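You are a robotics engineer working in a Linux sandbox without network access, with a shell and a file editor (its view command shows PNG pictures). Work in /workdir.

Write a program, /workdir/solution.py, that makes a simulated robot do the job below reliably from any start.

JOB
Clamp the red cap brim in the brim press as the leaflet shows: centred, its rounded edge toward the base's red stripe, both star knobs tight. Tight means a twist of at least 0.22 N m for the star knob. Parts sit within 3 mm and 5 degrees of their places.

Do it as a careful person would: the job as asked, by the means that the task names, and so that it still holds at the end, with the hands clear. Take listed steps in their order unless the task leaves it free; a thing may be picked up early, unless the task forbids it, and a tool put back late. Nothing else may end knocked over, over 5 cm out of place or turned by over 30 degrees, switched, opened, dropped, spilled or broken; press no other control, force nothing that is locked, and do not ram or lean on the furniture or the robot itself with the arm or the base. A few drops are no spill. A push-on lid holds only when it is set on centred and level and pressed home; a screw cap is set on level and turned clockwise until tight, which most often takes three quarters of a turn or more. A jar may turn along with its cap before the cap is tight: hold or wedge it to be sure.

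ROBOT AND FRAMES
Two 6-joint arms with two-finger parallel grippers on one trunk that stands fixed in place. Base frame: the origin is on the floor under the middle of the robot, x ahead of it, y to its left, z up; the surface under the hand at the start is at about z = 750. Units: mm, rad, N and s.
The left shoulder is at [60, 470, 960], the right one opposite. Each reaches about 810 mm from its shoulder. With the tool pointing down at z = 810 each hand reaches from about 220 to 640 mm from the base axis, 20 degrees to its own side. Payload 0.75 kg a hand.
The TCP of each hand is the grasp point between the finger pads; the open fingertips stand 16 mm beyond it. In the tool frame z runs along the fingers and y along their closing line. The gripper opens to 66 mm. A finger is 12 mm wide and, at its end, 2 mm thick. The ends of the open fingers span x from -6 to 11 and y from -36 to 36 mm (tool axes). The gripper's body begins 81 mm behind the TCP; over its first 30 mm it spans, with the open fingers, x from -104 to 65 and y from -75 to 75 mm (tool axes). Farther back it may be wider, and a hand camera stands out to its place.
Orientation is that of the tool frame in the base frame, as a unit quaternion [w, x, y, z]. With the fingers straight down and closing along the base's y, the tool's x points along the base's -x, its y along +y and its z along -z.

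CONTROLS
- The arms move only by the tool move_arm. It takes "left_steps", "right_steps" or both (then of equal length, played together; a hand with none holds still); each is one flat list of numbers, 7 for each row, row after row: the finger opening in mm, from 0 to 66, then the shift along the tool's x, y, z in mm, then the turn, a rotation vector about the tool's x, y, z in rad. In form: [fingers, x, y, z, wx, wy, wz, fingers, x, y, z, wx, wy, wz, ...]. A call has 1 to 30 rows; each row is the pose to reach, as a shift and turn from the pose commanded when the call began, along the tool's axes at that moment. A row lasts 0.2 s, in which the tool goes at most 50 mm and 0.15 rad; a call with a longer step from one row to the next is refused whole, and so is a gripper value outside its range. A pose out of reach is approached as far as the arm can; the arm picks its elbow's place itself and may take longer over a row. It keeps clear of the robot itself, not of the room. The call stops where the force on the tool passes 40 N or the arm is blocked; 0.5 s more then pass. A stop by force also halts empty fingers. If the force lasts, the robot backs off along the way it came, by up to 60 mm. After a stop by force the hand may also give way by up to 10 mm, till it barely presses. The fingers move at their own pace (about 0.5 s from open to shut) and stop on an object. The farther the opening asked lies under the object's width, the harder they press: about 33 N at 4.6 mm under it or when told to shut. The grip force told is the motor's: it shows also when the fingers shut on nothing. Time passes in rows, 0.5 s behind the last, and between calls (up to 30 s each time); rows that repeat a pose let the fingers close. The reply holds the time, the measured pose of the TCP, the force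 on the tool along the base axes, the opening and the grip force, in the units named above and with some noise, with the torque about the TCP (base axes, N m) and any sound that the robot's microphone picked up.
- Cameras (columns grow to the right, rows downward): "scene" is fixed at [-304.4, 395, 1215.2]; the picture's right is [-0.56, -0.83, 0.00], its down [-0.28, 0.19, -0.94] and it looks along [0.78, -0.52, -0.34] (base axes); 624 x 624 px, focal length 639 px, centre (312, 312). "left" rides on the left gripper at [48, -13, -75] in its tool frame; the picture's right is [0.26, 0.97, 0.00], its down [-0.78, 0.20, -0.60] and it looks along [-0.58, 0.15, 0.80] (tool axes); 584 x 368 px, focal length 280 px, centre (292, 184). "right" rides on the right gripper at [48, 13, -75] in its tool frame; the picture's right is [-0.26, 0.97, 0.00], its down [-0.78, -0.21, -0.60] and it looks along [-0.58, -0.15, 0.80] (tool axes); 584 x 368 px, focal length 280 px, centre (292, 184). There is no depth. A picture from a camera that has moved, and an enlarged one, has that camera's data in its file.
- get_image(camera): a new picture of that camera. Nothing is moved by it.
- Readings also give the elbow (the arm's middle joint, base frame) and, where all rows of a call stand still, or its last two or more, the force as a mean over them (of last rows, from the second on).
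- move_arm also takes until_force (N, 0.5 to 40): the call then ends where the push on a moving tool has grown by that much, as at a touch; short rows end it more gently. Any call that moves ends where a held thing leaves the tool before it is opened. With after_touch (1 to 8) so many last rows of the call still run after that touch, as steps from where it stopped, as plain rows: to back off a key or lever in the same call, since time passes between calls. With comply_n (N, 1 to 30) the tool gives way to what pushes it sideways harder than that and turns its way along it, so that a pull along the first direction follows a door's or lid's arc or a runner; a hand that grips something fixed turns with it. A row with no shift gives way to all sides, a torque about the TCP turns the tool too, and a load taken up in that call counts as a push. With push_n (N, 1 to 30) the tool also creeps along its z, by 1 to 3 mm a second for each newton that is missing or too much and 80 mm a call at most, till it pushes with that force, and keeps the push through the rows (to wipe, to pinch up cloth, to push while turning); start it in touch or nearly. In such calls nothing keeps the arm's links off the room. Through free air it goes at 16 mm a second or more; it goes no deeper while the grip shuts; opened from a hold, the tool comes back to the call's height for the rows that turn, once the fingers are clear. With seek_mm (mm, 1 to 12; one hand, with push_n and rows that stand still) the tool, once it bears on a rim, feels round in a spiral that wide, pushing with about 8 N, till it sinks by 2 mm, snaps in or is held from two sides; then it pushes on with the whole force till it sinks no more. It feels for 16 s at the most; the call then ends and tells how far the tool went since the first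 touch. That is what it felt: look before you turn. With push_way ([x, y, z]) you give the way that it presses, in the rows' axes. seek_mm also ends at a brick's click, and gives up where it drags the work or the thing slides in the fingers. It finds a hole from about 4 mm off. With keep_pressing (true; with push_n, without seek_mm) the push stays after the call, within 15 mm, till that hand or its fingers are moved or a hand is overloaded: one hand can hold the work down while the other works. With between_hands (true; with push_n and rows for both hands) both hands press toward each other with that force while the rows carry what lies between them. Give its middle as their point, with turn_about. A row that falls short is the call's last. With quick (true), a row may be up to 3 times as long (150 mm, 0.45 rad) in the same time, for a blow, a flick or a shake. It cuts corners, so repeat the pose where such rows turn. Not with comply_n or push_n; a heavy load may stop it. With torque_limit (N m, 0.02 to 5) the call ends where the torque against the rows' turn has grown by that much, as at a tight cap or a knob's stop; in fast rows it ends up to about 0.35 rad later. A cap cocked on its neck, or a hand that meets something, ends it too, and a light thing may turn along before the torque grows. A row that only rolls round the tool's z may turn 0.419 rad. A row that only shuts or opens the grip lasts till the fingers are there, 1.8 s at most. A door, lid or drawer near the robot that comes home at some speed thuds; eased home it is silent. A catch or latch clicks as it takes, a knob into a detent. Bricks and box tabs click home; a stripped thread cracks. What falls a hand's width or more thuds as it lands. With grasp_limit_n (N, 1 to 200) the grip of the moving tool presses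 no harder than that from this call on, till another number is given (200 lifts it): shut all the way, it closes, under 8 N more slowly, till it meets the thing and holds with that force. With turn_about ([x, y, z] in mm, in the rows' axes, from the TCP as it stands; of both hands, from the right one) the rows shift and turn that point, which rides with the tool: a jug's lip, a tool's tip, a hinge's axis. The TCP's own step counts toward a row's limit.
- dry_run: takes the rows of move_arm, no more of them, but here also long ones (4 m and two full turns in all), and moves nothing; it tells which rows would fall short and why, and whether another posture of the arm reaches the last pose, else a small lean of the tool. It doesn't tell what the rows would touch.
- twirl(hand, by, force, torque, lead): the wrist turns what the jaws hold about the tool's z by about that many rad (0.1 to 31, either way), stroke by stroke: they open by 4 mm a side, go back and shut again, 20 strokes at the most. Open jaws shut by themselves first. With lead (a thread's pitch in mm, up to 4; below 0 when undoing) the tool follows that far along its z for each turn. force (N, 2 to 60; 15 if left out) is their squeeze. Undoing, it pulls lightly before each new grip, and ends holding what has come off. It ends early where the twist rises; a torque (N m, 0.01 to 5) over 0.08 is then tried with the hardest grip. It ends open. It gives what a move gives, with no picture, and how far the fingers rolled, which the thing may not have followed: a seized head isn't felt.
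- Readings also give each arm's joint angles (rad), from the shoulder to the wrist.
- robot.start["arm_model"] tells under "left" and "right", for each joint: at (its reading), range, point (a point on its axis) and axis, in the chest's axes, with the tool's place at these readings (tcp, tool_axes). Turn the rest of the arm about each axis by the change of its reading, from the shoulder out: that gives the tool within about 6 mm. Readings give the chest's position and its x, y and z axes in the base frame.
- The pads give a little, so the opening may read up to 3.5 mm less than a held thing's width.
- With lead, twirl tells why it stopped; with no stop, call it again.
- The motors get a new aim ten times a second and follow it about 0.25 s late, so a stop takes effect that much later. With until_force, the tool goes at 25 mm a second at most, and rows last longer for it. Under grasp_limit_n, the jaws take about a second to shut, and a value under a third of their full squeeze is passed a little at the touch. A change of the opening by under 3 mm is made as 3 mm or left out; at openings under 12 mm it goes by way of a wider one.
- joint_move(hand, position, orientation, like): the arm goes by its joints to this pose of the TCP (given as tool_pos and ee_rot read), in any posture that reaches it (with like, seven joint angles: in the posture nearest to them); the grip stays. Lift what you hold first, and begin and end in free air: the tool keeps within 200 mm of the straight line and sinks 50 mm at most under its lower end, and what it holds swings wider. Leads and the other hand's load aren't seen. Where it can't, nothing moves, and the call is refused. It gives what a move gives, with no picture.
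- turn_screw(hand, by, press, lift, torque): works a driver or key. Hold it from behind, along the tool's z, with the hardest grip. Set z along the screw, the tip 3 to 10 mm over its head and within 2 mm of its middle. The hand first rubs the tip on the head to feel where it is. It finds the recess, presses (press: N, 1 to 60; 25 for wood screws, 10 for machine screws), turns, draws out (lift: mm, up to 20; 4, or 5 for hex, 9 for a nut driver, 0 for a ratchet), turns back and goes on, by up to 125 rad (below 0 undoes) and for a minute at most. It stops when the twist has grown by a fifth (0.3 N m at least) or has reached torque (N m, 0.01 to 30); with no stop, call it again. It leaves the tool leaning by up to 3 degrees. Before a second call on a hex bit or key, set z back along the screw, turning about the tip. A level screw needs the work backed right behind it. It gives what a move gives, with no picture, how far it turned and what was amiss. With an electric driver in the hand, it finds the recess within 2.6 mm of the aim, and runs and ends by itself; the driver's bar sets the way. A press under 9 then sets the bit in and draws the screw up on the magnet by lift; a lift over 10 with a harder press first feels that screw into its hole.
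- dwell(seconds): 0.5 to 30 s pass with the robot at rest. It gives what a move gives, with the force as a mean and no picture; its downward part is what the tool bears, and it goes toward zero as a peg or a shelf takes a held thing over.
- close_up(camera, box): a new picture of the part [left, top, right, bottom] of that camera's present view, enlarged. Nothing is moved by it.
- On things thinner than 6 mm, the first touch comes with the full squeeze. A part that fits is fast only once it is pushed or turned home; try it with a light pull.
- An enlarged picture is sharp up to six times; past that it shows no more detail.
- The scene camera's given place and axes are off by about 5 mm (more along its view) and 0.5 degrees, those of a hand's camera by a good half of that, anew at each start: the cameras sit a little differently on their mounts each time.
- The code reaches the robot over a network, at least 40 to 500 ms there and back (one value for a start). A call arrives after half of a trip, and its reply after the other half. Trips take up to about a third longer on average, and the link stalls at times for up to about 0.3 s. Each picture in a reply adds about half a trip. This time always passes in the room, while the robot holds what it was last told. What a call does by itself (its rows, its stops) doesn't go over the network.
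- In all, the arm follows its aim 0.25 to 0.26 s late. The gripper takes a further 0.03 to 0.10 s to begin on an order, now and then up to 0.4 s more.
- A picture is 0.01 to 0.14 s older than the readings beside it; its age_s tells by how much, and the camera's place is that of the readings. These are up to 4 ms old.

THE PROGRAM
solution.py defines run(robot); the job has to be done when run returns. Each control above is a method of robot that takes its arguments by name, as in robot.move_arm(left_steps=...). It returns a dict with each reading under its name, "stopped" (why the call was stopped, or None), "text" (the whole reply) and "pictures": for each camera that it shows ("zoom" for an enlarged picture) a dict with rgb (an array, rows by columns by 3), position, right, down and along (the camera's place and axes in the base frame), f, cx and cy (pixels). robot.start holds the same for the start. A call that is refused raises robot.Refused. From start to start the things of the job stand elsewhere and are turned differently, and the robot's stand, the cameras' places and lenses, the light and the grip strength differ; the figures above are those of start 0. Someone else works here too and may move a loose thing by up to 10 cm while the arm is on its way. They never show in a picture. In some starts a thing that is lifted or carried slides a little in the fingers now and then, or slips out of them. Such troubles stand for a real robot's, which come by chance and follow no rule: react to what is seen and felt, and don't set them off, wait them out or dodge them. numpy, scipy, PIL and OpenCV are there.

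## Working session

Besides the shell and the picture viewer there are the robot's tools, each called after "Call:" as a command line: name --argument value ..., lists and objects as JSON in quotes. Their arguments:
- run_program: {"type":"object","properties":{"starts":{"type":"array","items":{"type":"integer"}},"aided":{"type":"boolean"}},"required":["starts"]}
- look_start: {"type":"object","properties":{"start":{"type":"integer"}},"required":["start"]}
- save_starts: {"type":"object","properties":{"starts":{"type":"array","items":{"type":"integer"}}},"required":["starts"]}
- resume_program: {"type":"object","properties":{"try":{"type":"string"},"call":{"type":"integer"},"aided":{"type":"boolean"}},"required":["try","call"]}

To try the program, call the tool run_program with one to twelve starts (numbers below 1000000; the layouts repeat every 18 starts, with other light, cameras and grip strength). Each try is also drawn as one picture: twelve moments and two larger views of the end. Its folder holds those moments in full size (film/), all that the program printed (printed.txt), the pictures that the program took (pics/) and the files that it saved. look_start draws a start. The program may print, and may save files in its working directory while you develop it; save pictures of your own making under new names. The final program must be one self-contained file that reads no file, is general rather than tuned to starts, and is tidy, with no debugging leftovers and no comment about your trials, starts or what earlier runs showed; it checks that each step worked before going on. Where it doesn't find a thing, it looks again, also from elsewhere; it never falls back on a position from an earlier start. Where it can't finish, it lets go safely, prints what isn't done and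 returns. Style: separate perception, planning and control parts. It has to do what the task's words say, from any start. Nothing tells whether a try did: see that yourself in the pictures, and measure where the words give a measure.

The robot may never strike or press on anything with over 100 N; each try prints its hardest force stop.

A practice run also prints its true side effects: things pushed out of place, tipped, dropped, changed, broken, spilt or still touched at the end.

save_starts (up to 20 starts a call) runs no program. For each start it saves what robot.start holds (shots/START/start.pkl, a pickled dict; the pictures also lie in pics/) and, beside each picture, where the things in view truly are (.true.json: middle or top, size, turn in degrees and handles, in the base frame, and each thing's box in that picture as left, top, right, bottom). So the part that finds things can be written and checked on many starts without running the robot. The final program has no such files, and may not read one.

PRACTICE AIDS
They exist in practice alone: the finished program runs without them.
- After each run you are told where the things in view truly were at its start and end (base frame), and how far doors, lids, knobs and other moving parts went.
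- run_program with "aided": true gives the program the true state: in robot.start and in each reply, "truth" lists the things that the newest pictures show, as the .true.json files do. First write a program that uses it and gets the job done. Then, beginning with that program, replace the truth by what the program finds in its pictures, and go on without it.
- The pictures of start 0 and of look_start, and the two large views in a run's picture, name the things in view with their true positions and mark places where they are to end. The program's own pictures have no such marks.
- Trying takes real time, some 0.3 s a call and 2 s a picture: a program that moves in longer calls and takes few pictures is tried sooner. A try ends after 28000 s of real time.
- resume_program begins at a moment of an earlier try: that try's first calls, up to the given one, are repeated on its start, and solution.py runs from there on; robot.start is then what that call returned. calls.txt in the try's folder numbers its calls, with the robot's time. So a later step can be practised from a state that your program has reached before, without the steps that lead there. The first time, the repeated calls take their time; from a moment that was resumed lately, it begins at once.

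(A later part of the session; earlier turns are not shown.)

```bash
cd /workdir; cat src/65_skills.py
```

```text
# ======================================================================================
# Control: skills
# ======================================================================================

class Worker:
    """Looks about, takes up, sets down, drags and screws. One arm works, the other is parked."""

    PARKS = {hand: shift(300, y, TABLE + 360) @ tool_down(0) for hand, y in zip(HANDS, (440, -440))}
    STROKE = (-1.8, 2.2)       # the wrist's roll at the start and at the end of a stroke
    SEARCH = ((130, 0), (130, 0.05), (250, 0.05), (250, 0.1), (700, 0.18))   # radius, concession on the score
    TIGHT = 0.32               # N m beyond the friction of an idle stroke

    def __init__(self, robot):
        self.world = World(robot.start)
        self.link = Link(robot, self.world)
        self.eyes = Eyes(self.link, self.world)
        self.arms = self.link.arms
        self.reaches = {hand: Reach(self.world, hand) for hand in HANDS}
        self.blanks = {hand: self.eyes.view_of(hand, robot.start["pictures"][hand], robot.start) for hand in HANDS}
        self.busy = None

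    def terrain(self, without=None):
        return Terrain(self.world, self.eyes.known, self.eyes.edge, without)

    # ---- getting about

    def begin(self):
        for hand, arm in self.arms.items():
            arm.jump(self.world.joints_for(hand, self.PARKS[hand]))

    def park(self):
        if self.busy:
            self.travel(self.busy, self.PARKS[self.busy])
            self.busy = None

    def travel(self, hand, goal):
        """Go up, across and down to a tool pose in free air."""
        if self.busy != hand:
            self.park()
        self.busy, arm = hand, self.arms[hand]
        if not arm.in_step:
            arm.jump(arm.aim)
        near = finger_points(max(arm.opening, arm.reading("opening")))
        if arm.held:
            near = np.vstack([near, carry(arm.held.local, arm.held.kind.surface[0][::2])])
        arm.follow(self.reaches[hand].route(goal, self.terrain(), near))
        if norm(offset(arm.tool, goal)[:3]) > 15:
            arm.lose_step()
            raise Trouble(f"the {hand} arm fell short of its goal")

    def slide(self, hand, *goals, speed=12.0):
        """Go straight through these tool poses."""
        ends = (self.arms[hand].tool,) + goals
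        self.arms[hand].follow(np.vstack([self.reaches[hand].line(*pair) for pair in zip(ends, goals)]), speed)

    def rise(self, hand, height):
        self.slide(hand, *self.reaches[hand].raised(self.arms[hand].tool, np.linspace(0, height, 3))[1:], speed=20)

    def back_off(self, opening):
        """After trouble: free the fingers from what they touch but should not hold, and get clear."""
        if not self.busy:
            return
        arm = self.arms[self.busy]
        arm.in_step = False
        if not arm.held and arm.opening < opening:
            arm.relax()
            arm.open(opening)
        if arm.tool[2, 3] < TABLE + 170:
            self.rise(self.busy, min(TABLE + 190 - arm.tool[2, 3], 90))

    # ---- looking

    def tour(self, hand, points, need, count, close=False):
        """Pictures from several sides that cover these points according to need."""
        tools = self.reaches[hand].viewpoints(self.blanks[hand], points, need, count, self.terrain() if close else None)
        self.arms[hand].opening, views = WIDE_OPEN, []
        while tools:
            steps = np.abs(self.world.joints_for(hand, np.array(tools)) - self.arms[hand].q).max(1)
            self.travel(hand, tools.pop(steps.argmin()))
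            views.append(self.eyes.look(hand))
        return views

    def free_hands(self, point):
        """The hands that hold nothing, the handier one for this point first."""
        return sorted((hand for hand in HANDS if not self.arms[hand].held),
                      key=lambda hand: norm(self.reaches[hand].shoulder - point) - 60 * (hand == self.busy))

    def glance(self, hand, thing):
        """Take a picture from where the hand is. Gives whether the thing is in view; if so, it has to fit."""
        found = self.eyes.digest(self.eyes.look(hand), thing).get(thing)
        if found and not found.good:
            raise Lost(thing)
        return bool(found)

    def look_at(self, thing, count):
        """Measure a thing from several sides. Gives whether most pictures show it."""
        points = carry(self.world.pose(thing), thing.kind.surface[0][::8])
        views = self.tour(self.free_hands(points.mean(0))[0], points, np.ones(len(points)), count, close=True)
        fits = [self.eyes.digest(view, thing).get(thing) for view in views]
        return 2 * sum(found.good for found in fits if found) >= count

    def search(self, kind, around, stages, without=None, guesses=(), views=()):
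        """Find a thing, first near a point, then farther out. Gives its pose and the views.

        Each stage looks where the pictures so far show least, then closely at the best doubtful candidate.
        """
        eyes, views, examined = self.eyes, list(views), []

        def look(hand, points, need, count, close):
            for view in self.tour(hand, points, need, count, close):
                eyes.digest(view, without=without)
                views.append(view)

        for radius, concession in stages:
            (x0, y0), (x1, y1) = area = area_round(around, radius)
            points = np.mgrid[x0:x1:14j, y0:y1:14j, TABLE + 20:TABLE + 21].reshape(3, -1).T
            for hand in self.free_hands(around)[:1 + (radius > 300)]:
                look(hand, points, 0.1 ** eyes.coverage(views, points), 3, radius < 300)
            for again in (True, False):
                found = eyes.candidates(kind, views, area, 1, without, [*guesses, *examined])
                fresh = [T for _, T in found if all(norm((T - other)[:3, 3]) > 30 for other in examined)]
                for score, T in found[:1]:
                    unmoved = without is not None and norm(kind.middle_at(T) - around) < 6
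                    checked = not fresh or T is not fresh[0]
                    if score > kind.sure_score - max(concession * checked, 0.15 * unmoved):
                        return T, views
                if not (again and fresh):
                    break
                examined.append(fresh[0])
                points = carry(fresh[0], kind.surface[0][::8])
                look(self.free_hands(points[0])[0], points, np.ones(len(points)), 2, True)
        raise Trouble(f"the {kind.name} is nowhere to be seen")

    def find(self, kind, views):
        """Search for a thing that these views did not show for sure. Gives them with the new ones."""
        T, more = self.search(kind, self.eyes.home(kind), self.SEARCH[2:], views=views)
        self.world.add(kind, *found_at(kind, T))
        self.review(more[len(views):])
        return more

    def refind(self, thing, guesses):
        """Search for a thing round the place where it was last; what sits on it is then measured anew."""
        world = self.world
        around = thing.kind.middle_at(world.pose(thing)) if thing.lost_at is None else thing.lost_at
        T, views = self.search(thing.kind, around, self.SEARCH, thing, guesses)
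        world.put(thing, None, *found_at(thing.kind, T))
        thing.lost_at = around
        for part in world.things:
            if part.parent is thing:
                world.put(part, thing, *part.prior)
        self.review(views)

    def review(self, views):
        for view in views:
            self.eyes.digest(view)
        self.eyes.chart(views)

    # ---- taking up and setting down

    def approach(self, hand, thing, local, opening, distance):
        """Bring the open fingers round a thing, with two looks on the way."""
        arm, world = self.arms[hand], self.world
        goal = world.pose(thing) @ local
        way = (self.reaches[hand].backed(goal, distance, self.terrain(thing), finger_points(opening)) - goal)[:3, 3]
        arm.opening = opening
        self.travel(hand, shift(*way) @ goal)
        for shares, slack in (((0.85, 0.45), 8), ((0.3, 0), 4.5)):
            world.loosen(thing, spread_of(thing.kind, thing.local, 0.7, 0.1, 0.002, 0.005))
            self.glance(hand, thing)
            goals = [shift(*share * way) @ world.pose(thing) @ local for share in shares]
            self.slide(hand, *goals)
            if (miss := norm(offset(arm.tool, goals[-1])[:3])) > slack:
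                raise Trouble(f"the fingers came to rest {miss:.0f} mm from their place at the {thing.kind.name}")

    def grip(self, hand, kind):
        arm = self.arms[hand]
        arm.shut(kind.grip.force)
        if abs(arm.reading("opening") + 1.5 - kind.grip.width) > 4.5:
            raise Trouble(f"the fingers closed to {arm.reading('opening'):.0f} mm at the {kind.name}")

    def take(self, thing, hand, local):
        """Grip a thing with the tool at this pose in its axes, and lift it clear."""
        self.approach(hand, thing, local, thing.kind.grip.opening, 90)
        T = inv(self.arms[hand].tool) @ self.world.pose(thing)
        self.grip(hand, thing.kind)
        T = gripped(thing.kind, T)
        self.world.put(thing, hand, T, slip_spread(thing.kind, T, 0.8, 0.6))
        self.rise(hand, 50)
        self.check_hold(thing)

    def feel(self, thing):
        """Whether a thing is still in the fingers; if not, it is taken to lie below them."""
        if thing.parent in HANDS and self.arms[thing.parent].reading("opening") < thing.kind.grip.width / 2 - 3:
            T = thing.kind.resting(0, 0, *self.arms[thing.parent].tool[:2, 3], TABLE)
            self.world.put(thing, None, T, spread_of(thing.kind, T, 1, 1, 0.01, 0.01))
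        return thing.parent in HANDS

    def check_hold(self, thing):
        """Feel that the thing is still held and see how it lies in the fingers. Gives what the picture shows."""
        if not self.feel(thing):
            raise Lost(thing)
        view, before, trials = self.eyes.look(thing.parent), self.world.cov, []
        for slip in (0.3, 1.5, 4.5, 10):
            self.world.cov = before.copy()
            self.world.loosen(thing, slip_spread(thing.kind, thing.local, slip, 0.15 + slip / 10))
            found = self.eyes.measure(view, thing)
            trials.append((found.merit - slip / 50, slip, self.world.cov))
            if found.match - slip / 60 > 0.85:
                break
        self.world.cov = max(trials)[2]
        return self.eyes.digest(view)

    def tool_over(self, seat, thing, height):
        """The tool pose that puts the held thing so high over a seat."""
        return shift(z=height) @ self.world.pose(seat.parent) @ seat.local @ inv(thing.local)

    def way_off(self, seat, thing):
        """How far a thing lies from a seat, along the room's axes."""
        return (self.world.pose(thing) - self.world.pose(seat.parent) @ seat.local)[:3, 3]

    def aim(self, thing, seat):
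        """Look at the held thing and at the press under it."""
        seen = self.check_hold(thing)
        if seat.parent:
            press = [seen[part] for part in seen if part.kind in RIGID and seat.parent in (part, part.parent)]
            if sum(found.points for found in press) > 100 and all(found.match < 0.9 * found.enough for found in press):
                raise Lost(seat.parent)
            if thing not in seen or not seen[thing].good:
                raise Trouble(f"the {thing.kind.name} is not seen in the fingers")

    def line_up(self, thing, seat):
        """Bring the held thing to rest just over a stud's tip, anew until it is seen to be in line."""
        arm, lead = self.arms[thing.parent], np.zeros(2)
        for _ in range(4):
            goals = [self.tool_over(seat, thing, seat.entry + height) for height in (19, 5)]
            self.slide(arm.hand, *shift(*lead) @ goals, speed=8)
            lead += 0.7 * (goals[-1] - arm.tool)[:2, 3]
            self.check_hold(thing)
            if norm(self.way_off(seat, thing)[:2]) < 0.9:
                return

    def enter(self, thing, seat):
        """Lower the held thing into a seat. Gives whether it went in."""
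        hand, arm = thing.parent, self.arms[thing.parent]
        inside = max(seat.entry - 9, seat.drop - 2)
        if seat.on_stud:
            self.line_up(thing, seat)
            depth = self.way_off(seat, thing)[2] - (seat.entry - 9 if thing.kind is WASHER else inside)
            arm.carry_on(self.reaches[hand].line(arm.tool, shift(z=-depth) @ arm.tool), 8)
        else:
            self.slide(hand, *(self.tool_over(seat, thing, height) for height in (seat.entry + 14, inside)), speed=8)
        if not seat.parent:
            return True
        self.world.loosen(seat.parent, spread_of(BASE, seat.parent.local, 0.6, 0.01, 1e-4, 0.005))
        if thing.kind is KNOB:
            return self.start_thread(thing, seat)
        caught = max((seat.entry + inside) / 2 + 1, 2.5)
        if self.way_off(seat, thing)[2] > caught:
            return False
        found = self.check_hold(thing).get(thing)
        tilt = np.arccos(min(abs(self.world.pose(thing)[2, 2]), 1))
        if (found and not found.good) or tilt > (0.25 if thing.kind.small else 0.06):
            return False
        if inside > seat.drop + 3 and self.way_off(seat, thing)[2] < caught:
            self.slide(hand, self.tool_over(seat, thing, seat.drop))
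            caught = seat.drop + 4.5
        return self.way_off(seat, thing)[2] < caught and norm(self.way_off(seat, thing)[:2]) < 7

    def set_down(self, thing, seat):
        """Lower the held thing into a seat; where it catches, lift it, look, and try close beside."""
        hand = thing.parent
        self.travel(hand, self.tool_over(seat, thing, seat.entry + 25))
        holds = []
        for probe in seat.probes():
            self.aim(thing, seat)
            holds.append(thing.local)
            slip = offset(holds[0], holds[-1])
            if thing.kind is WASHER and (norm(slip[:3]) > 3 or norm(slip[3:5]) > 0.3):
                raise Trouble("the washer has shifted in the fingers")
            if self.enter(thing, probe):
                return
            self.rise(hand, 25 + seat.entry - self.way_off(seat, thing)[2])
        raise Trouble(f"the {thing.kind.name} catches on its way down")

    def let_go(self, thing, seat):
        """Open the fingers, rise, and see that the thing has stayed. A stud leaves it little play."""
        hand, world = thing.parent, self.world
        local = inv(world.pose(seat.parent)) @ world.pose(thing)
        if thing.kind is not KNOB:
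            local[2, 3] = seat.local[2, 3]
        if seat.on_stud:
            local[:2, 3] = seat.local[:2, 3]
        self.arms[hand].open(min(thing.kind.grip.width + 16, WIDE_OPEN))
        play = 0.5 if seat.on_stud else 1.5
        world.put(thing, seat.parent, local, spread_of(thing.kind, local, play, 1.5, 0.04, 0.03))
        self.rise(hand, 45)
        with suppress(Lost):
            if self.glance(hand, thing):
                return
        if not self.look_at(thing, 2):
            raise Lost(thing)

    def centre(self, hand, local, seat, aside):
        """Close the fingers round a thing that lies so far aside in its seat, and so slide it toward the middle."""
        thing, arm, world = seat.thing, self.arms[hand], self.world
        place = inv(world.pose(seat.parent)) @ world.pose(thing) @ shift(y=-np.clip(aside, -2, 2))
        self.approach(hand, seat.parent, place @ local, thing.kind.grip.opening, 90)
        goal = world.pose(seat.parent) @ place @ local
        for _ in range(3):
            if abs(offset(goal, arm.tool)[1]) > 0.6:
                self.rise(hand, 30)
                self.slide(hand, goal, speed=8)
        self.grip(hand, thing.kind)
        arm.open(thing.kind.grip.opening)
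        world.put(thing, seat.parent, place, spread_of(thing.kind, place, 0.7, 0.5, 0.01, 0.01))
        self.rise(hand, 45)

    def drop_off(self, hand):
        """As a last resort, lower what the hand holds until it touches, and let go."""
        arm = self.arms[hand]
        goal = shift(z=TABLE + 15 - arm.tool[2, 3]) @ arm.tool
        with suppress(Trouble):
            path = self.reaches[hand].line(arm.tool, goal)
            arm.float_through(path, until_force=12)
        thing = arm.held
        self.world.put(thing, None, *found_at(thing.kind, self.world.pose(thing)))
        arm.open(WIDE_OPEN)
        self.rise(hand, 90)

    def roll_over(self, thing, hand, local, opening, tipped):
        """Take a mould that has fallen over, set it on an edge past its balance, and let it tip."""
        arm, world = self.arms[hand], self.world
        self.approach(hand, thing, local, opening, 90)
        T = inv(arm.tool) @ world.pose(thing)
        arm.shut(thing.kind.grip.force)
        world.put(thing, hand, T, slip_spread(thing.kind, T, 0.8, 0.6))
        self.rise(hand, 50)
        self.travel(hand, shift(z=25) @ tipped @ inv(T))
        self.slide(hand, tipped @ inv(T))
        world.put(thing, None, *found_at(thing.kind, tipped))
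        arm.open(opening)
        self.slide(hand, shift(*-30 * unit(arm.tool[:2, 2]), 5) @ arm.tool, speed=30)
        self.rise(hand, 80)
        self.refind(thing, [])

    # ---- sliding things over the table

    def draw_clear(self, thing, hand, local, step):
        """Pinch a thing that is hemmed in, and slide it out by this step."""
        arm, world = self.arms[hand], self.world
        self.approach(hand, thing, local, thing.kind.grip.opening, 90)
        arm.shut(thing.kind.grip.force)
        self.slide(hand, shift(*step, 3) @ arm.tool)
        world.put(thing, None, *found_at(thing.kind, shift(*step) @ world.pose(thing)))
        arm.open(thing.kind.grip.opening)
        self.rise(hand, 80)
        self.refind(thing, [thing.local])

    def haul(self, hand, step):
        """Pull the tool along against a load. The command leads by as much as the arm gives, mostly at the waist."""
        arm, reach, start = self.arms[hand], self.reaches[hand], self.arms[hand].tool
        swing = unit(np.cross(Z, start[:3, 3] - reach.shoulder))[:2]
        lead, count = BasePlanner.LEAD * (swing @ unit(step)) * swing, np.ceil(norm(step) / 20)
        for share in np.minimum(np.arange(1, count + 3) / count, 1):
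            goal = share * step + lead
            arm.pull_to(reach.checked(self.world.joints_for(hand, shift(*goal) @ start)))
            gone = (arm.tool - start)[:2, 3]
            if norm(step - gone) < 6 or arm.reading("opening") < 3 or not arm.in_step:
                break
            lead = (goal - gone) / max(norm(goal - gone) / (2.5 * BasePlanner.LEAD), 1)
        arm.relax()

    def drag(self, base, hand, local, stud, step):
        """Draw the base along by a stud, then find where it has got to."""
        arm, world = self.arms[hand], self.world
        self.approach(hand, base, local, BasePlanner.OPENING, 120)
        arm.shut(200)
        start, state = arm.tool, state_of(world.pose(base))[None]
        try:
            self.haul(hand, step)
        finally:
            for _ in range(20):
                state = BasePlanner.drawn(state, stud, (arm.tool - start)[None, :2, 3] / 20)
            T = shift(*state[0, :2], TABLE) @ turn_z(state[0, 2])
            world.put(base, None, T, spread_of(BASE, T, 10, 0.2, 0.001, 0.1))
        arm.open(BasePlanner.OPENING)
        self.rise(hand, 80)
        self.refind(base, [base.local])

    # ---- the knobs

    def stroke(self, hand, seat, press=0.0):
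        """Turn the tool clockwise about a stud, to the end of a stroke. Gives whether the twist rose before."""
        arm = self.arms[hand]
        axis = shift(*(self.world.pose(seat.parent) @ seat.local)[:3, 3])
        angle = self.STROKE[1] - arm.q[5]
        turns = turn_z(-np.linspace(0, angle, 2 + int(abs(angle) / 0.14)))
        tools = shift(z=-press) @ axis @ turns @ inv(axis) @ arm.tool
        path = self.reaches[hand].checked(self.world.joints_for(hand, tools))
        arm.float_through(path[:1])
        try:
            arm.float_through(path[1:], torque_limit=0.12)
        except Stopped:
            arm.float_through(arm.q[None])
            return True
        return False

    def start_thread(self, knob, seat):
        """Give the knob its first turn on the stud's tip. Gives whether it then stands a light pull."""
        hand, arm = knob.parent, self.arms[knob.parent]
        roll = arm.q[5]
        if self.stroke(hand, seat, press=6):
            arm.roll(roll - 1 - arm.q[5], 0.14)
            raise Trouble("the star knob binds on its stud")
        start = arm.tool
        for height in (9, 14):
            self.slide(hand, shift(z=height) @ start, speed=8)
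            if (arm.tool - start)[2, 3] < height - 5.5:
                arm.relax()
                return True
        return False

    def draw_tight(self, hand, idle):
        """Turn on in small steps until the twist is well beyond that of an idle stroke."""
        arm = self.arms[hand]
        while arm.aim[5] < arm.model.high[5] - 0.15:
            arm.roll(0.05, 0.03)
            if arm.twist > idle + self.TIGHT:
                return True
        return False

    def knob_hold(self, hand, knob):
        """The strain, and the tool's pose in the knob's axes, of an upright hold at the start of a stroke."""
        holds = turn_z(np.arange(6) * WHOLE / 6) @ shift(z=KNOB.grip.station + 6) @ tool_down(0)
        tools = self.world.pose(knob) @ holds
        best = np.argmin(np.nan_to_num(np.abs(self.world.joints_for(hand, tools)[:, 5] - self.STROKE[0]), nan=9))
        return self.reaches[hand].strain(tools[best]), holds[best]

    def stand_on_stud(self, knob, seat, turned):
        """The knob is on its thread, so only its height and turn are in doubt; the base may have crept."""
        local = inv(self.world.pose(seat.parent)) @ self.world.pose(knob)
        local = shift(*seat.local[:2, 3], local[2, 3] - PITCH * turned / WHOLE) @ turn_z(heading(local[:3, 0]) - turned)
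        self.world.put(knob, seat.parent, local, spread_of(KNOB, local, 0.3, 0.7, 0.002, 0.25))
        self.world.loosen(seat.parent, spread_of(BASE, seat.parent.local, 1.5, 0.01, 1e-4, 0.012))

    def tighten(self, seat):
        """Screw the knob on this seat down, stroke by stroke, and draw it tight."""
        knob, world = seat.thing, self.world
        self.stand_on_stud(knob, seat, 0)
        hand = min(HANDS, key=lambda hand: self.knob_hold(hand, knob)[0] - 0.3 * (hand == self.busy))
        arm, idle = self.arms[hand], [0.14]
        self.approach(hand, knob, self.knob_hold(hand, knob)[1], KNOB.grip.opening, 60)
        for _ in range(16):
            self.grip(hand, KNOB)
            start = arm.q[5]
            if self.stroke(hand, seat):
                tight = self.draw_tight(hand, np.median(idle))
            else:
                tight, idle = False, idle + [arm.twist]
            self.stand_on_stud(knob, seat, arm.q[5] - start)
            arm.open(KNOB.grip.opening)
            if tight:
                self.rise(hand, 45)
                if self.way_off(seat, knob)[2] > 3.5:
                    raise Trouble("the star knob is stiff before it is down")
                return True
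            arm.roll(self.STROKE[0] - arm.q[5], 0.4)
            self.eyes.digest(self.eyes.look(hand), knob)
            goal = world.pose(knob) @ self.knob_hold(hand, knob)[1]
            if not arm.in_step:
                arm.jump(arm.aim)
            arm.roll(world.joints_for(hand, goal)[5] - arm.q[5], 0.4)
            if norm(offset(arm.tool, goal)[:3]) > 2:
                self.slide(hand, goal)
        raise Trouble("the star knob turns without getting tight")


def gripped(kind, T):
    """The pose in the tool of a thing at T once the fingers have centred it."""
    station = carry(T, np.array([[0, 0, kind.grip.station]]))[0]
    if kind.grip.spins == 2:
        turn = rot(np.cross(T[:3, 1], Y * np.sign(T[1, 1])))
    else:
        turn = rot(np.cross(T[:3, 2], unit(T[:3, 2] * (1, 0, 1))))
    return shift(*station * (1, 0, 1)) @ pose(turn, np.zeros(3)) @ shift(*-station) @ T


def slip_spread(kind, T, along, across):
    """The covariance of twist of a held thing that may have slid so far along and across the pads."""
    about = adjoint(inv(T) @ shift(*carry(T, np.array([[0, 0, kind.grip.station]]))[0]))
    pivot = 0.015 + along / (22 if kind is WASHER else 33)
    spread = about @ np.diag(np.square([along, across, along, across / 40, pivot, across / 40])) @ about.T
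    spread[5, 5] += ({KNOB: 0.4, BRIM: 0.08}.get(kind, 0) * across) ** 2
    return spread
```

```bash
cd /workdir; cat src/70_job.py; cat src/60_control.py; cat src/00_head.py; cat dev/resume.txt | head -c 600
```

```text
# ======================================================================================
# The job
# ======================================================================================

class Job:
    """The leaflet's steps."""

    def __init__(self, robot):
        self.worker = Worker(robot)
        self.world, self.eyes = self.worker.world, self.worker.eyes
        studs = (STUD_X, -STUD_X)
        bar = PLATE_TOP + SLEEVE_LENGTH + BAR_TOP - BAR_BOTTOM
        self.seats = ([Seat(LOWER, shift(z=PLATE_TOP), 4.5), Seat(BRIM, shift(z=28.9), 3)]
                      + [Seat(SLEEVE, shift(x, 0, PLATE_TOP), STUD_TOP - PLATE_TOP, 3) for x in studs]
                      + [Seat(UPPER, shift(z=bar - BAR_TOP), STUD_TOP - PLATE_TOP - SLEEVE_LENGTH, 2)]
                      + [Seat(WASHER, shift(x, 0, bar), STUD_TOP - bar, 4) for x in studs]
                      + [Seat(KNOB, shift(x, 0, bar + WASHER_THICKNESS), 8, 6) for x in studs])
        self.base_placed_at = None

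    @property
    def base(self):
        return self.world.all(BASE)[0]

    def seats_for(self, kind):
        return [seat for seat in self.seats if seat.kind is kind]

    def errand(self, thing, seat):
        return Errand(self.world, self.worker.reaches, self.worker.terrain(thing), thing, seat)

    # ---- trouble

    def attempt(self, step, subject, tries):
        """Repeat a step until it reports success, setting things right after each trouble."""
        troubles = [None]
        for _ in range(tries):
            try:
                if troubles[-1]:
                    self.recover(troubles[-1], subject)
                if step():
                    return
                troubles.append(None)
            except Trouble as trouble:
                print(f"Trouble: {trouble}.")
                troubles.append(trouble)
                if [str(earlier) for earlier in troubles[-3:]] == [str(trouble)] * 3:
                    break
        raise Trouble(f"the {subject.kind.name} would not go to its place")

    def recover(self, trouble, thing):
        """Get the hand clear, and see where the thing is now."""
        worker = self.worker
        lost = thing.parent in HANDS and not worker.feel(thing)
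        worker.back_off(thing.kind.grip.opening if thing.kind.grip else BasePlanner.OPENING)
        if isinstance(trouble, Lost):
            thing, lost = trouble.thing, True
        if lost or (thing.parent not in HANDS and not worker.look_at(thing, 2)):
            ways = {KNOB: shift(z=[1, 7]), WASHER: [shift(), *turn_z(np.arange(6)) @ shift(z=7) @ turn_x(0.55)]}
            seats = [self.base.local @ seat.local @ way for seat in self.seats_for(thing.kind)
                     for way in ways.get(thing.kind, [shift()])]
            last = self.world.pose(thing)
            worker.refind(thing, [last] + seats)
            if norm(thing.kind.middle_at(thing.local) - thing.kind.middle_at(last)) < 3:   # only hard to see
                thing.plainness = max(thing.plainness - 0.25, 0.5)

    # ---- checks

    def offset(self, thing, seat):
        """The twist from a seat to a thing."""
        twists = offset(self.base.local @ seat.local, self.world.pose(thing) @ thing.kind.twins)
        return twists[norm(twists[:, 3:]).argmin()]

    def miss(self, thing, seat):
        """How far a thing lies from its seat, as a share of what is put up with."""
        miss = self.offset(thing, seat)
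        turn = norm(miss[3:]) / 0.07 if thing.kind.grip.spins < 3 else norm(miss[3:5]) / 0.25
        across, up = (4, {KNOB: 12, SLEEVE: 8}.get(thing.kind, 4)) if seat.on_stud else (2.5, 2.5)
        return max(norm(miss[:2]) / across, miss[2] / up, -miss[2] / 5, turn)

    def sits(self, thing, seat, share=1.0):
        """Whether a thing sits in its seat; the brim and doubtful cases are measured from two more sides."""
        miss = self.miss(thing, seat)
        if miss < 3 and (thing.kind is BRIM or miss > 0.8 * share):
            if thing.kind is BRIM and miss < 1.5:   # on the mould, it can only have slid and turned
                local = seat.local @ nudge(self.offset(thing, seat) * (1, 1, 0, 0, 0, 1))
                self.world.put(thing, self.base, local, spread_of(BRIM, local, 1.5, 0.3, 0.01, 0.02))
            else:
                self.world.loosen(thing, spread_of(thing.kind, thing.local, 1.5, 1.5, 0.02, 0.02))
            if not self.worker.look_at(thing, 2):
                raise Lost(thing)
            miss = self.miss(thing, seat)
        return miss < share

    def check_brim(self, slack):
        """The brim lies loose: centre it if it has crept sideways, and uncover it if it has to be laid anew."""
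        brim, upper, washer = (self.seats_for(kind)[0] for kind in (BRIM, UPPER, WASHER))
        brim.done, rounds = upper.done, itertools.count()

        def step():
            brim.done = self.sits(brim.thing, brim, 1.1 if upper.done else 0.9) or washer.done
            along, aside = self.offset(brim.thing, brim)[:2]
            if next(rounds) > 2 or not slack < abs(aside) < 8 or abs(along) > 8:
                return True
            if grasp := self.errand(brim.thing, brim).grasp():
                self.worker.centre(*grasp, brim, aside)
            return not grasp

        try:
            self.attempt(step, brim.thing, 6)
        except Trouble:
            self.worker.back_off(WIDE_OPEN)
        if not brim.done and upper.done:
            upper.done = False
            self.attempt(lambda: self.move(upper.thing, upper, [], aside=True), upper.thing, 4)

    # ---- the steps

    def survey(self):
        """Look over the table, then over the boards and what lies round them, then for what is still missing."""
        worker, eyes = self.worker, self.eyes
        worker.begin()
        views = [eyes.look("scene")]
        points = np.mgrid[170:760:25, -480:500:25, TABLE + 10:TABLE + 11].reshape(3, -1).T

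        def near(x, y, along, across):
            return np.exp(-((points[:, 0] - x) / along) ** 2 - ((points[:, 1] - y) / across) ** 2)

        for width in (260, 500):
            for hand, y in zip(HANDS, (200, -200)):
                views += worker.tour(hand, points, near(430, y, width, width), 4)
            if eyes.find_landmarks(views):
                break
        else:
            raise Trouble("the two boards are nowhere to be seen")
        boards, between = [eyes.home(BRIM), eyes.home(KNOB)], eyes.home(BASE)
        for hand in reversed(HANDS):
            own = min(boards, key=lambda place: norm(place - worker.reaches[hand].shoulder))
            views += worker.tour(hand, points, 2 * near(*own[:2], 190, 130) + near(*between[:2], 190, 100), 4)
        eyes.find_all(views)
        for kind in (BASE, LOWER, BRIM, UPPER, SLEEVE, WASHER, KNOB):
            while self.world.missing(kind):
                views = worker.find(kind, views)
        for seat in self.seats:
            seat.parent = self.base
            seat.thing = self.world.all(seat.kind)[self.seats_for(seat.kind).index(seat)]

    def place_base(self):
        """Slide the base to where upright tools reach its studs."""
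        worker, base, fees = self.worker, self.base, iter(1.5 * 1.4 ** np.arange(12))

        def step():
            drag = BasePlanner(self.world, worker.reaches, worker.terrain(base), self.seats).next_drag(base, next(fees))
            return drag is None or worker.drag(base, *drag)

        self.attempt(step, base, 12)
        self.base_placed_at = base.local

    def move(self, thing, seat, shunned, aside=False):
        """Take a thing up and set it down, in its seat or on the way there."""
        worker = self.worker
        if thing.parent not in HANDS:
            errand = self.errand(thing, seat)
            if not (grasp := errand.grasp(shunned)):
                if thing.kind in RIGID and self.world.pose(thing)[2, 2] < 0.9:
                    worker.roll_over(thing, *errand.rollover())
                else:
                    worker.draw_clear(thing, *errand.pinch())
                return False
            shunned.append(self.world.pose(thing) @ grasp[1])
            worker.take(thing, *grasp)
        place = self.errand(thing, seat).destination(aside)
        worker.set_down(thing, place)
        worker.let_go(thing, place)
        return True

    def fill(self, seat):
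        """Bring a thing to its seat and see that it sits there."""
        thing, shunned, held = seat.thing, [], []

        def step():
            held.append(thing.parent in HANDS)
            if seat.kind is LOWER and norm(offset(self.base_placed_at, self.base.local)[:3]) > 20:
                if held[-1]:
                    self.move(thing, seat, shunned, aside=True)
                self.place_base()
                return False
            share = 0.7 if thing.kind is BRIM and len(held) < 4 else 1
            if not held[-1] and self.sits(thing, seat, share):
                return True
            self.move(thing, seat, shunned, aside=held[-1] and (thing.kind is WASHER or any(held[-2:-1])))
            return self.sits(thing, seat, share)

        self.attempt(step, thing, 14)
        if thing.parent is not seat.parent:
            local = inv(self.base.local) @ self.world.pose(thing)
            self.world.put(thing, self.base, local, spread_of(thing.kind, local, 1, 1, 0.02, 0.02))

    def screw_on(self, seat):
        self.fill(seat)
        if seat is self.seats[-1]:
            self.check_brim(1.3)
        self.attempt(lambda: self.worker.tighten(seat) if self.miss(seat.thing, seat) < 2 else self.fill(seat),
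                     seat.thing, 5)

    def inspect(self):
        """Look the finished press over; a step counts as done only if its thing still sits."""
        for seat in self.seats:
            self.world.loosen(seat.thing, spread_of(seat.kind, seat.thing.local, 1, 0.5, 0.01, 0.01))
        self.worker.look_at(self.base, 3)
        for seat in self.seats:
            seat.done = self.miss(seat.thing, seat) < 1.2

    def work(self):
        self.survey()
        self.place_base()
        for _ in range(2 * len(self.seats)):
            seat = next((seat for seat in self.seats if not seat.done), None)
            if seat is None:
                self.check_brim(2.2)
                return self.inspect()
            if seat.kind is KNOB:
                self.screw_on(seat)
            else:
                self.fill(seat)
            seat.done = True
            if seat in (self.seats_for(SLEEVE)[-1], self.seats_for(UPPER)[0]):
                self.check_brim(1.3)

    def leave(self):
        """Put down what is still held and take the hands away."""
        worker = self.worker
        for seat in self.seats:
            with suppress(Trouble):
                if seat.thing and worker.feel(seat.thing):
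                    self.move(seat.thing, seat, [], aside=True)
            with suppress(Trouble):
                if seat.thing and worker.feel(seat.thing):
                    worker.drop_off(seat.thing.parent)
        for _ in range(2):
            with suppress(Trouble):
                worker.back_off(WIDE_OPEN)
            with suppress(Trouble):
                worker.park()


def run(robot):
    job = Job(robot)
    try:
        job.work()
    except (Trouble, ValueError, IndexError) as trouble:
        print(f"Giving up: {trouble}.")
    job.leave()
    undone = [seat.kind.name for seat in job.seats if not seat.done]
    print("Not done: " + ", ".join(undone) + "." if undone else "The brim is clamped.")


# ======================================================================================
# Control
# ======================================================================================

class Link:
    """The robot; passes each new reading on to the world's estimate."""

    def __init__(self, robot, world):
        self.robot, self.world, self.reply = robot, world, robot.start
        self.arms = {hand: Arm(self, hand) for hand in HANDS}

    def call(self, name, **arguments):
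        try:
            reply = getattr(self.robot, name)(**arguments)
        except self.robot.Refused as refusal:
            raise Trouble(f"{name} was refused: {refusal}") from refusal
        if "left_opening" in reply:
            self.reply = reply
            self.world.follow({hand: arm.read(reply) for hand, arm in self.world.arms.items()})
        return reply


class Arm:
    """One arm. Its soft joints trail their commands, so each command leads by the expected lag.

    The lag has a part from the arm's weight and a part from friction, which opposes the motion.
    """

    SAG = np.array([0, 0.023, 0.011, 0.004, 0.005, 0])
    FRICTION = np.array([0.0047, 0.005, 0.004, 0.002, 0.002, 0.005])
    FRICTION_BY_LOAD = np.array([0, 0.009, 0.003, 0, 0, 0])
    SMALLEST_STEP = np.array([0.0003, 0.001, 0.002, 0.001, 0.0005, 0.001])
    GIVE = np.array([0, 5.5, 6, 20, 20, 0]) * 1e-6   # rad for each N mm of a load

    def __init__(self, link, hand):
        self.link, self.world, self.hand = link, link.world, hand
        self.model = self.world.arms[hand]
        self.aim, self.in_step = None, False   # the commanded joint angles; whether they are known exactly
        self.opening, self.squeeze = WIDE_OPEN, 200

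    @property
    def q(self):
        return self.world.last_joints[self.hand]

    @property
    def tool(self):
        return self.world.pose(self.hand)

    def reading(self, name):
        return self.link.reply[f"{self.hand}_{name}"]

    @property
    def held(self):
        return next((thing for thing in self.world.things if thing.parent == self.hand), None)

    @property
    def twist(self):
        """The torque against a clockwise turn of the tool, with the last joint's friction."""
        return -self.model.tool(self.q)[:3, 2] @ self.reading("wrist_torque")

    def lag(self, q, way):
        loads = self.model.loads(q)
        lag = way * (self.FRICTION + self.FRICTION_BY_LOAD * np.abs(loads)) - self.SAG * loads
        if self.held:
            screws = self.model.screws(np.atleast_2d(q)[-1])
            levers = screws[2] + np.cross(screws[3:].T, self.model.tool(np.atleast_2d(q)[-1])[:3, 3])[:, 2]
            lag = lag + self.GIVE * levers * self.held.kind.grip.weight
        return lag

    def jump(self, q):
        """Go by the robot's own joint move, after which the commanded pose is known exactly."""
        T = self.model.tool(q)
        self.link.call("joint_move", hand=self.hand, position=T[:3, 3].tolist(),
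                       orientation=np.roll(Rotation.from_matrix(T[:3, :3]).as_quat(), 1).tolist(),
                       like=self.model.as_read(q).tolist())
        self.aim, self.in_step = q, True

    def send(self, commands, **options):
        """Play commanded joint angles, one set a row."""
        for part in np.array_split(commands, -(-len(commands) // 30)):
            rows = offset(self.model.tool(self.aim), self.model.tool(part))
            steps = np.c_[np.full(len(rows), self.opening), rows].ravel().tolist()
            reply = self.link.call("move_arm", **{self.hand + "_steps": steps}, grasp_limit_n=self.squeeze, **options)
            self.aim = part[-1]
            if any("out of reach" in name for name in reply):
                self.in_step = False
            if reply["stopped"]:
                for arm in self.link.arms.values():   # a stop resets the commands of both
                    arm.lose_step()
                raise Stopped(f"the {self.hand} arm was stopped: {reply['stopped']}")

    def paced(self, commands, speed):
        """Rows along a dense path of commands, easing in and out, at up to `speed` mm a row."""
        tools = self.model.tool(commands)
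        steps = offset(tools[:-1], tools[1:])
        rows = np.maximum(norm(steps[:, :3]) / speed, norm(steps[:, 3:]) / min(0.006 * speed, 0.14))
        rows = np.r_[0, np.cumsum(rows + 1e-9)]
        count = np.arange(int(rows[-1]) + 3)
        ramp = np.cumsum(np.minimum(np.minimum(count, count[::-1]) + 0.5, 1.5))
        return np.transpose([np.interp(ramp / ramp[-1] * rows[-1], rows, joint) for joint in commands.T])

    def follow(self, path, speed=40.0):
        """Move through these joint readings, straight in the joints between them."""
        corners = np.vstack([self.q, path])
        commands, way, lag = [self.aim[None]], np.zeros(6), self.aim - self.q
        for start, end in zip(corners, corners[1:]):
            way = np.where(np.abs(end - start) > self.SMALLEST_STEP, np.sign(end - start), way)
            dense = np.linspace(start, end, 2 + int(np.abs(end - start).max() / 0.02))
            commands.append(dense + np.where(way != 0, self.lag(dense, way), lag))
        self.send(self.paced(np.vstack(commands), speed))

    def carry_on(self, path, speed):
        """Go on the way the arm last went, keeping the lead that the command has now."""
        self.send(self.paced(np.vstack([self.q, path]) + self.aim - self.q, speed))

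    def lose_step(self):
        self.aim, self.in_step = self.q, False

    def pull_to(self, q, speed=12.0):
        """Move the command on to these joint readings, whether or not the tool can follow."""
        self.send(self.paced(np.linspace(self.aim, q + self.lag(q, 0), 9), speed))

    def relax(self):
        """Stop pulling or pressing on what the tool touches."""
        self.pull_to(self.q, 20)

    def float_through(self, path, **options):
        """Go through these joint readings, one a row, with a lead for the arm's weight alone."""
        self.send(path + self.lag(path, 0), **options)

    def open(self, opening):
        self.opening = opening
        self.send(self.aim[None])

    def shut(self, force):
        self.opening, self.squeeze = 0.0, force
        self.send(np.tile(self.aim, (3, 1)))

    def roll(self, angle, step):
        """Turn the last joint alone, by about `step` a row."""
        angles = np.linspace(0, angle, 2 + int(abs(angle) / step))[1:]
        self.send(self.aim + np.outer(angles, np.eye(6)[5]))
"""Clamp the cap brim in the brim press.

The order is the leaflet's: lower mould, brim, two sleeves, upper mould, two washers, two knobs.

  Geometry    rigid motions, the arms' kinematics and the shapes of the things
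  Perception  finds the things in the hand cameras' pictures and calibrates the arms on them
  Planning    chooses grasps, regrasps, camera poses, paths and a place for the base
  Control     moves the arms, closes the loop on the readings, grips and screws
  Job         the steps, each one checked before the next

Units are mm, rad and N. A pose is a 4 x 4 matrix. A twist is a shift and a rotation vector.
"""
import itertools
from contextlib import suppress
from dataclasses import dataclass, field, replace
from functools import cached_property

import cv2
import numpy as np
from scipy import ndimage
from scipy.spatial.transform import Rotation

HANDS = ("left", "right")
TABLE = 750.0
STAND_FRONT, STAND_TOP = 178.0, 835.0   # of the bench that carries the arms
Y, Z = np.eye(3)[1:]


class Trouble(Exception):
    """A step did not work out; the message says what was seen or felt."""


class Stopped(Trouble):
    """A move ended early."""


class Lost(Trouble):
    """A thing is not where it was thought to be."""

    def __init__(self, thing):
        super().__init__(f"the {thing.kind.name} is not where it should be")
        self.thing = thing

/workdir/dev/cks/ck_267_032_start244.pkl /workdir/dev/cks/ck_233_032_start260.pkl
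```

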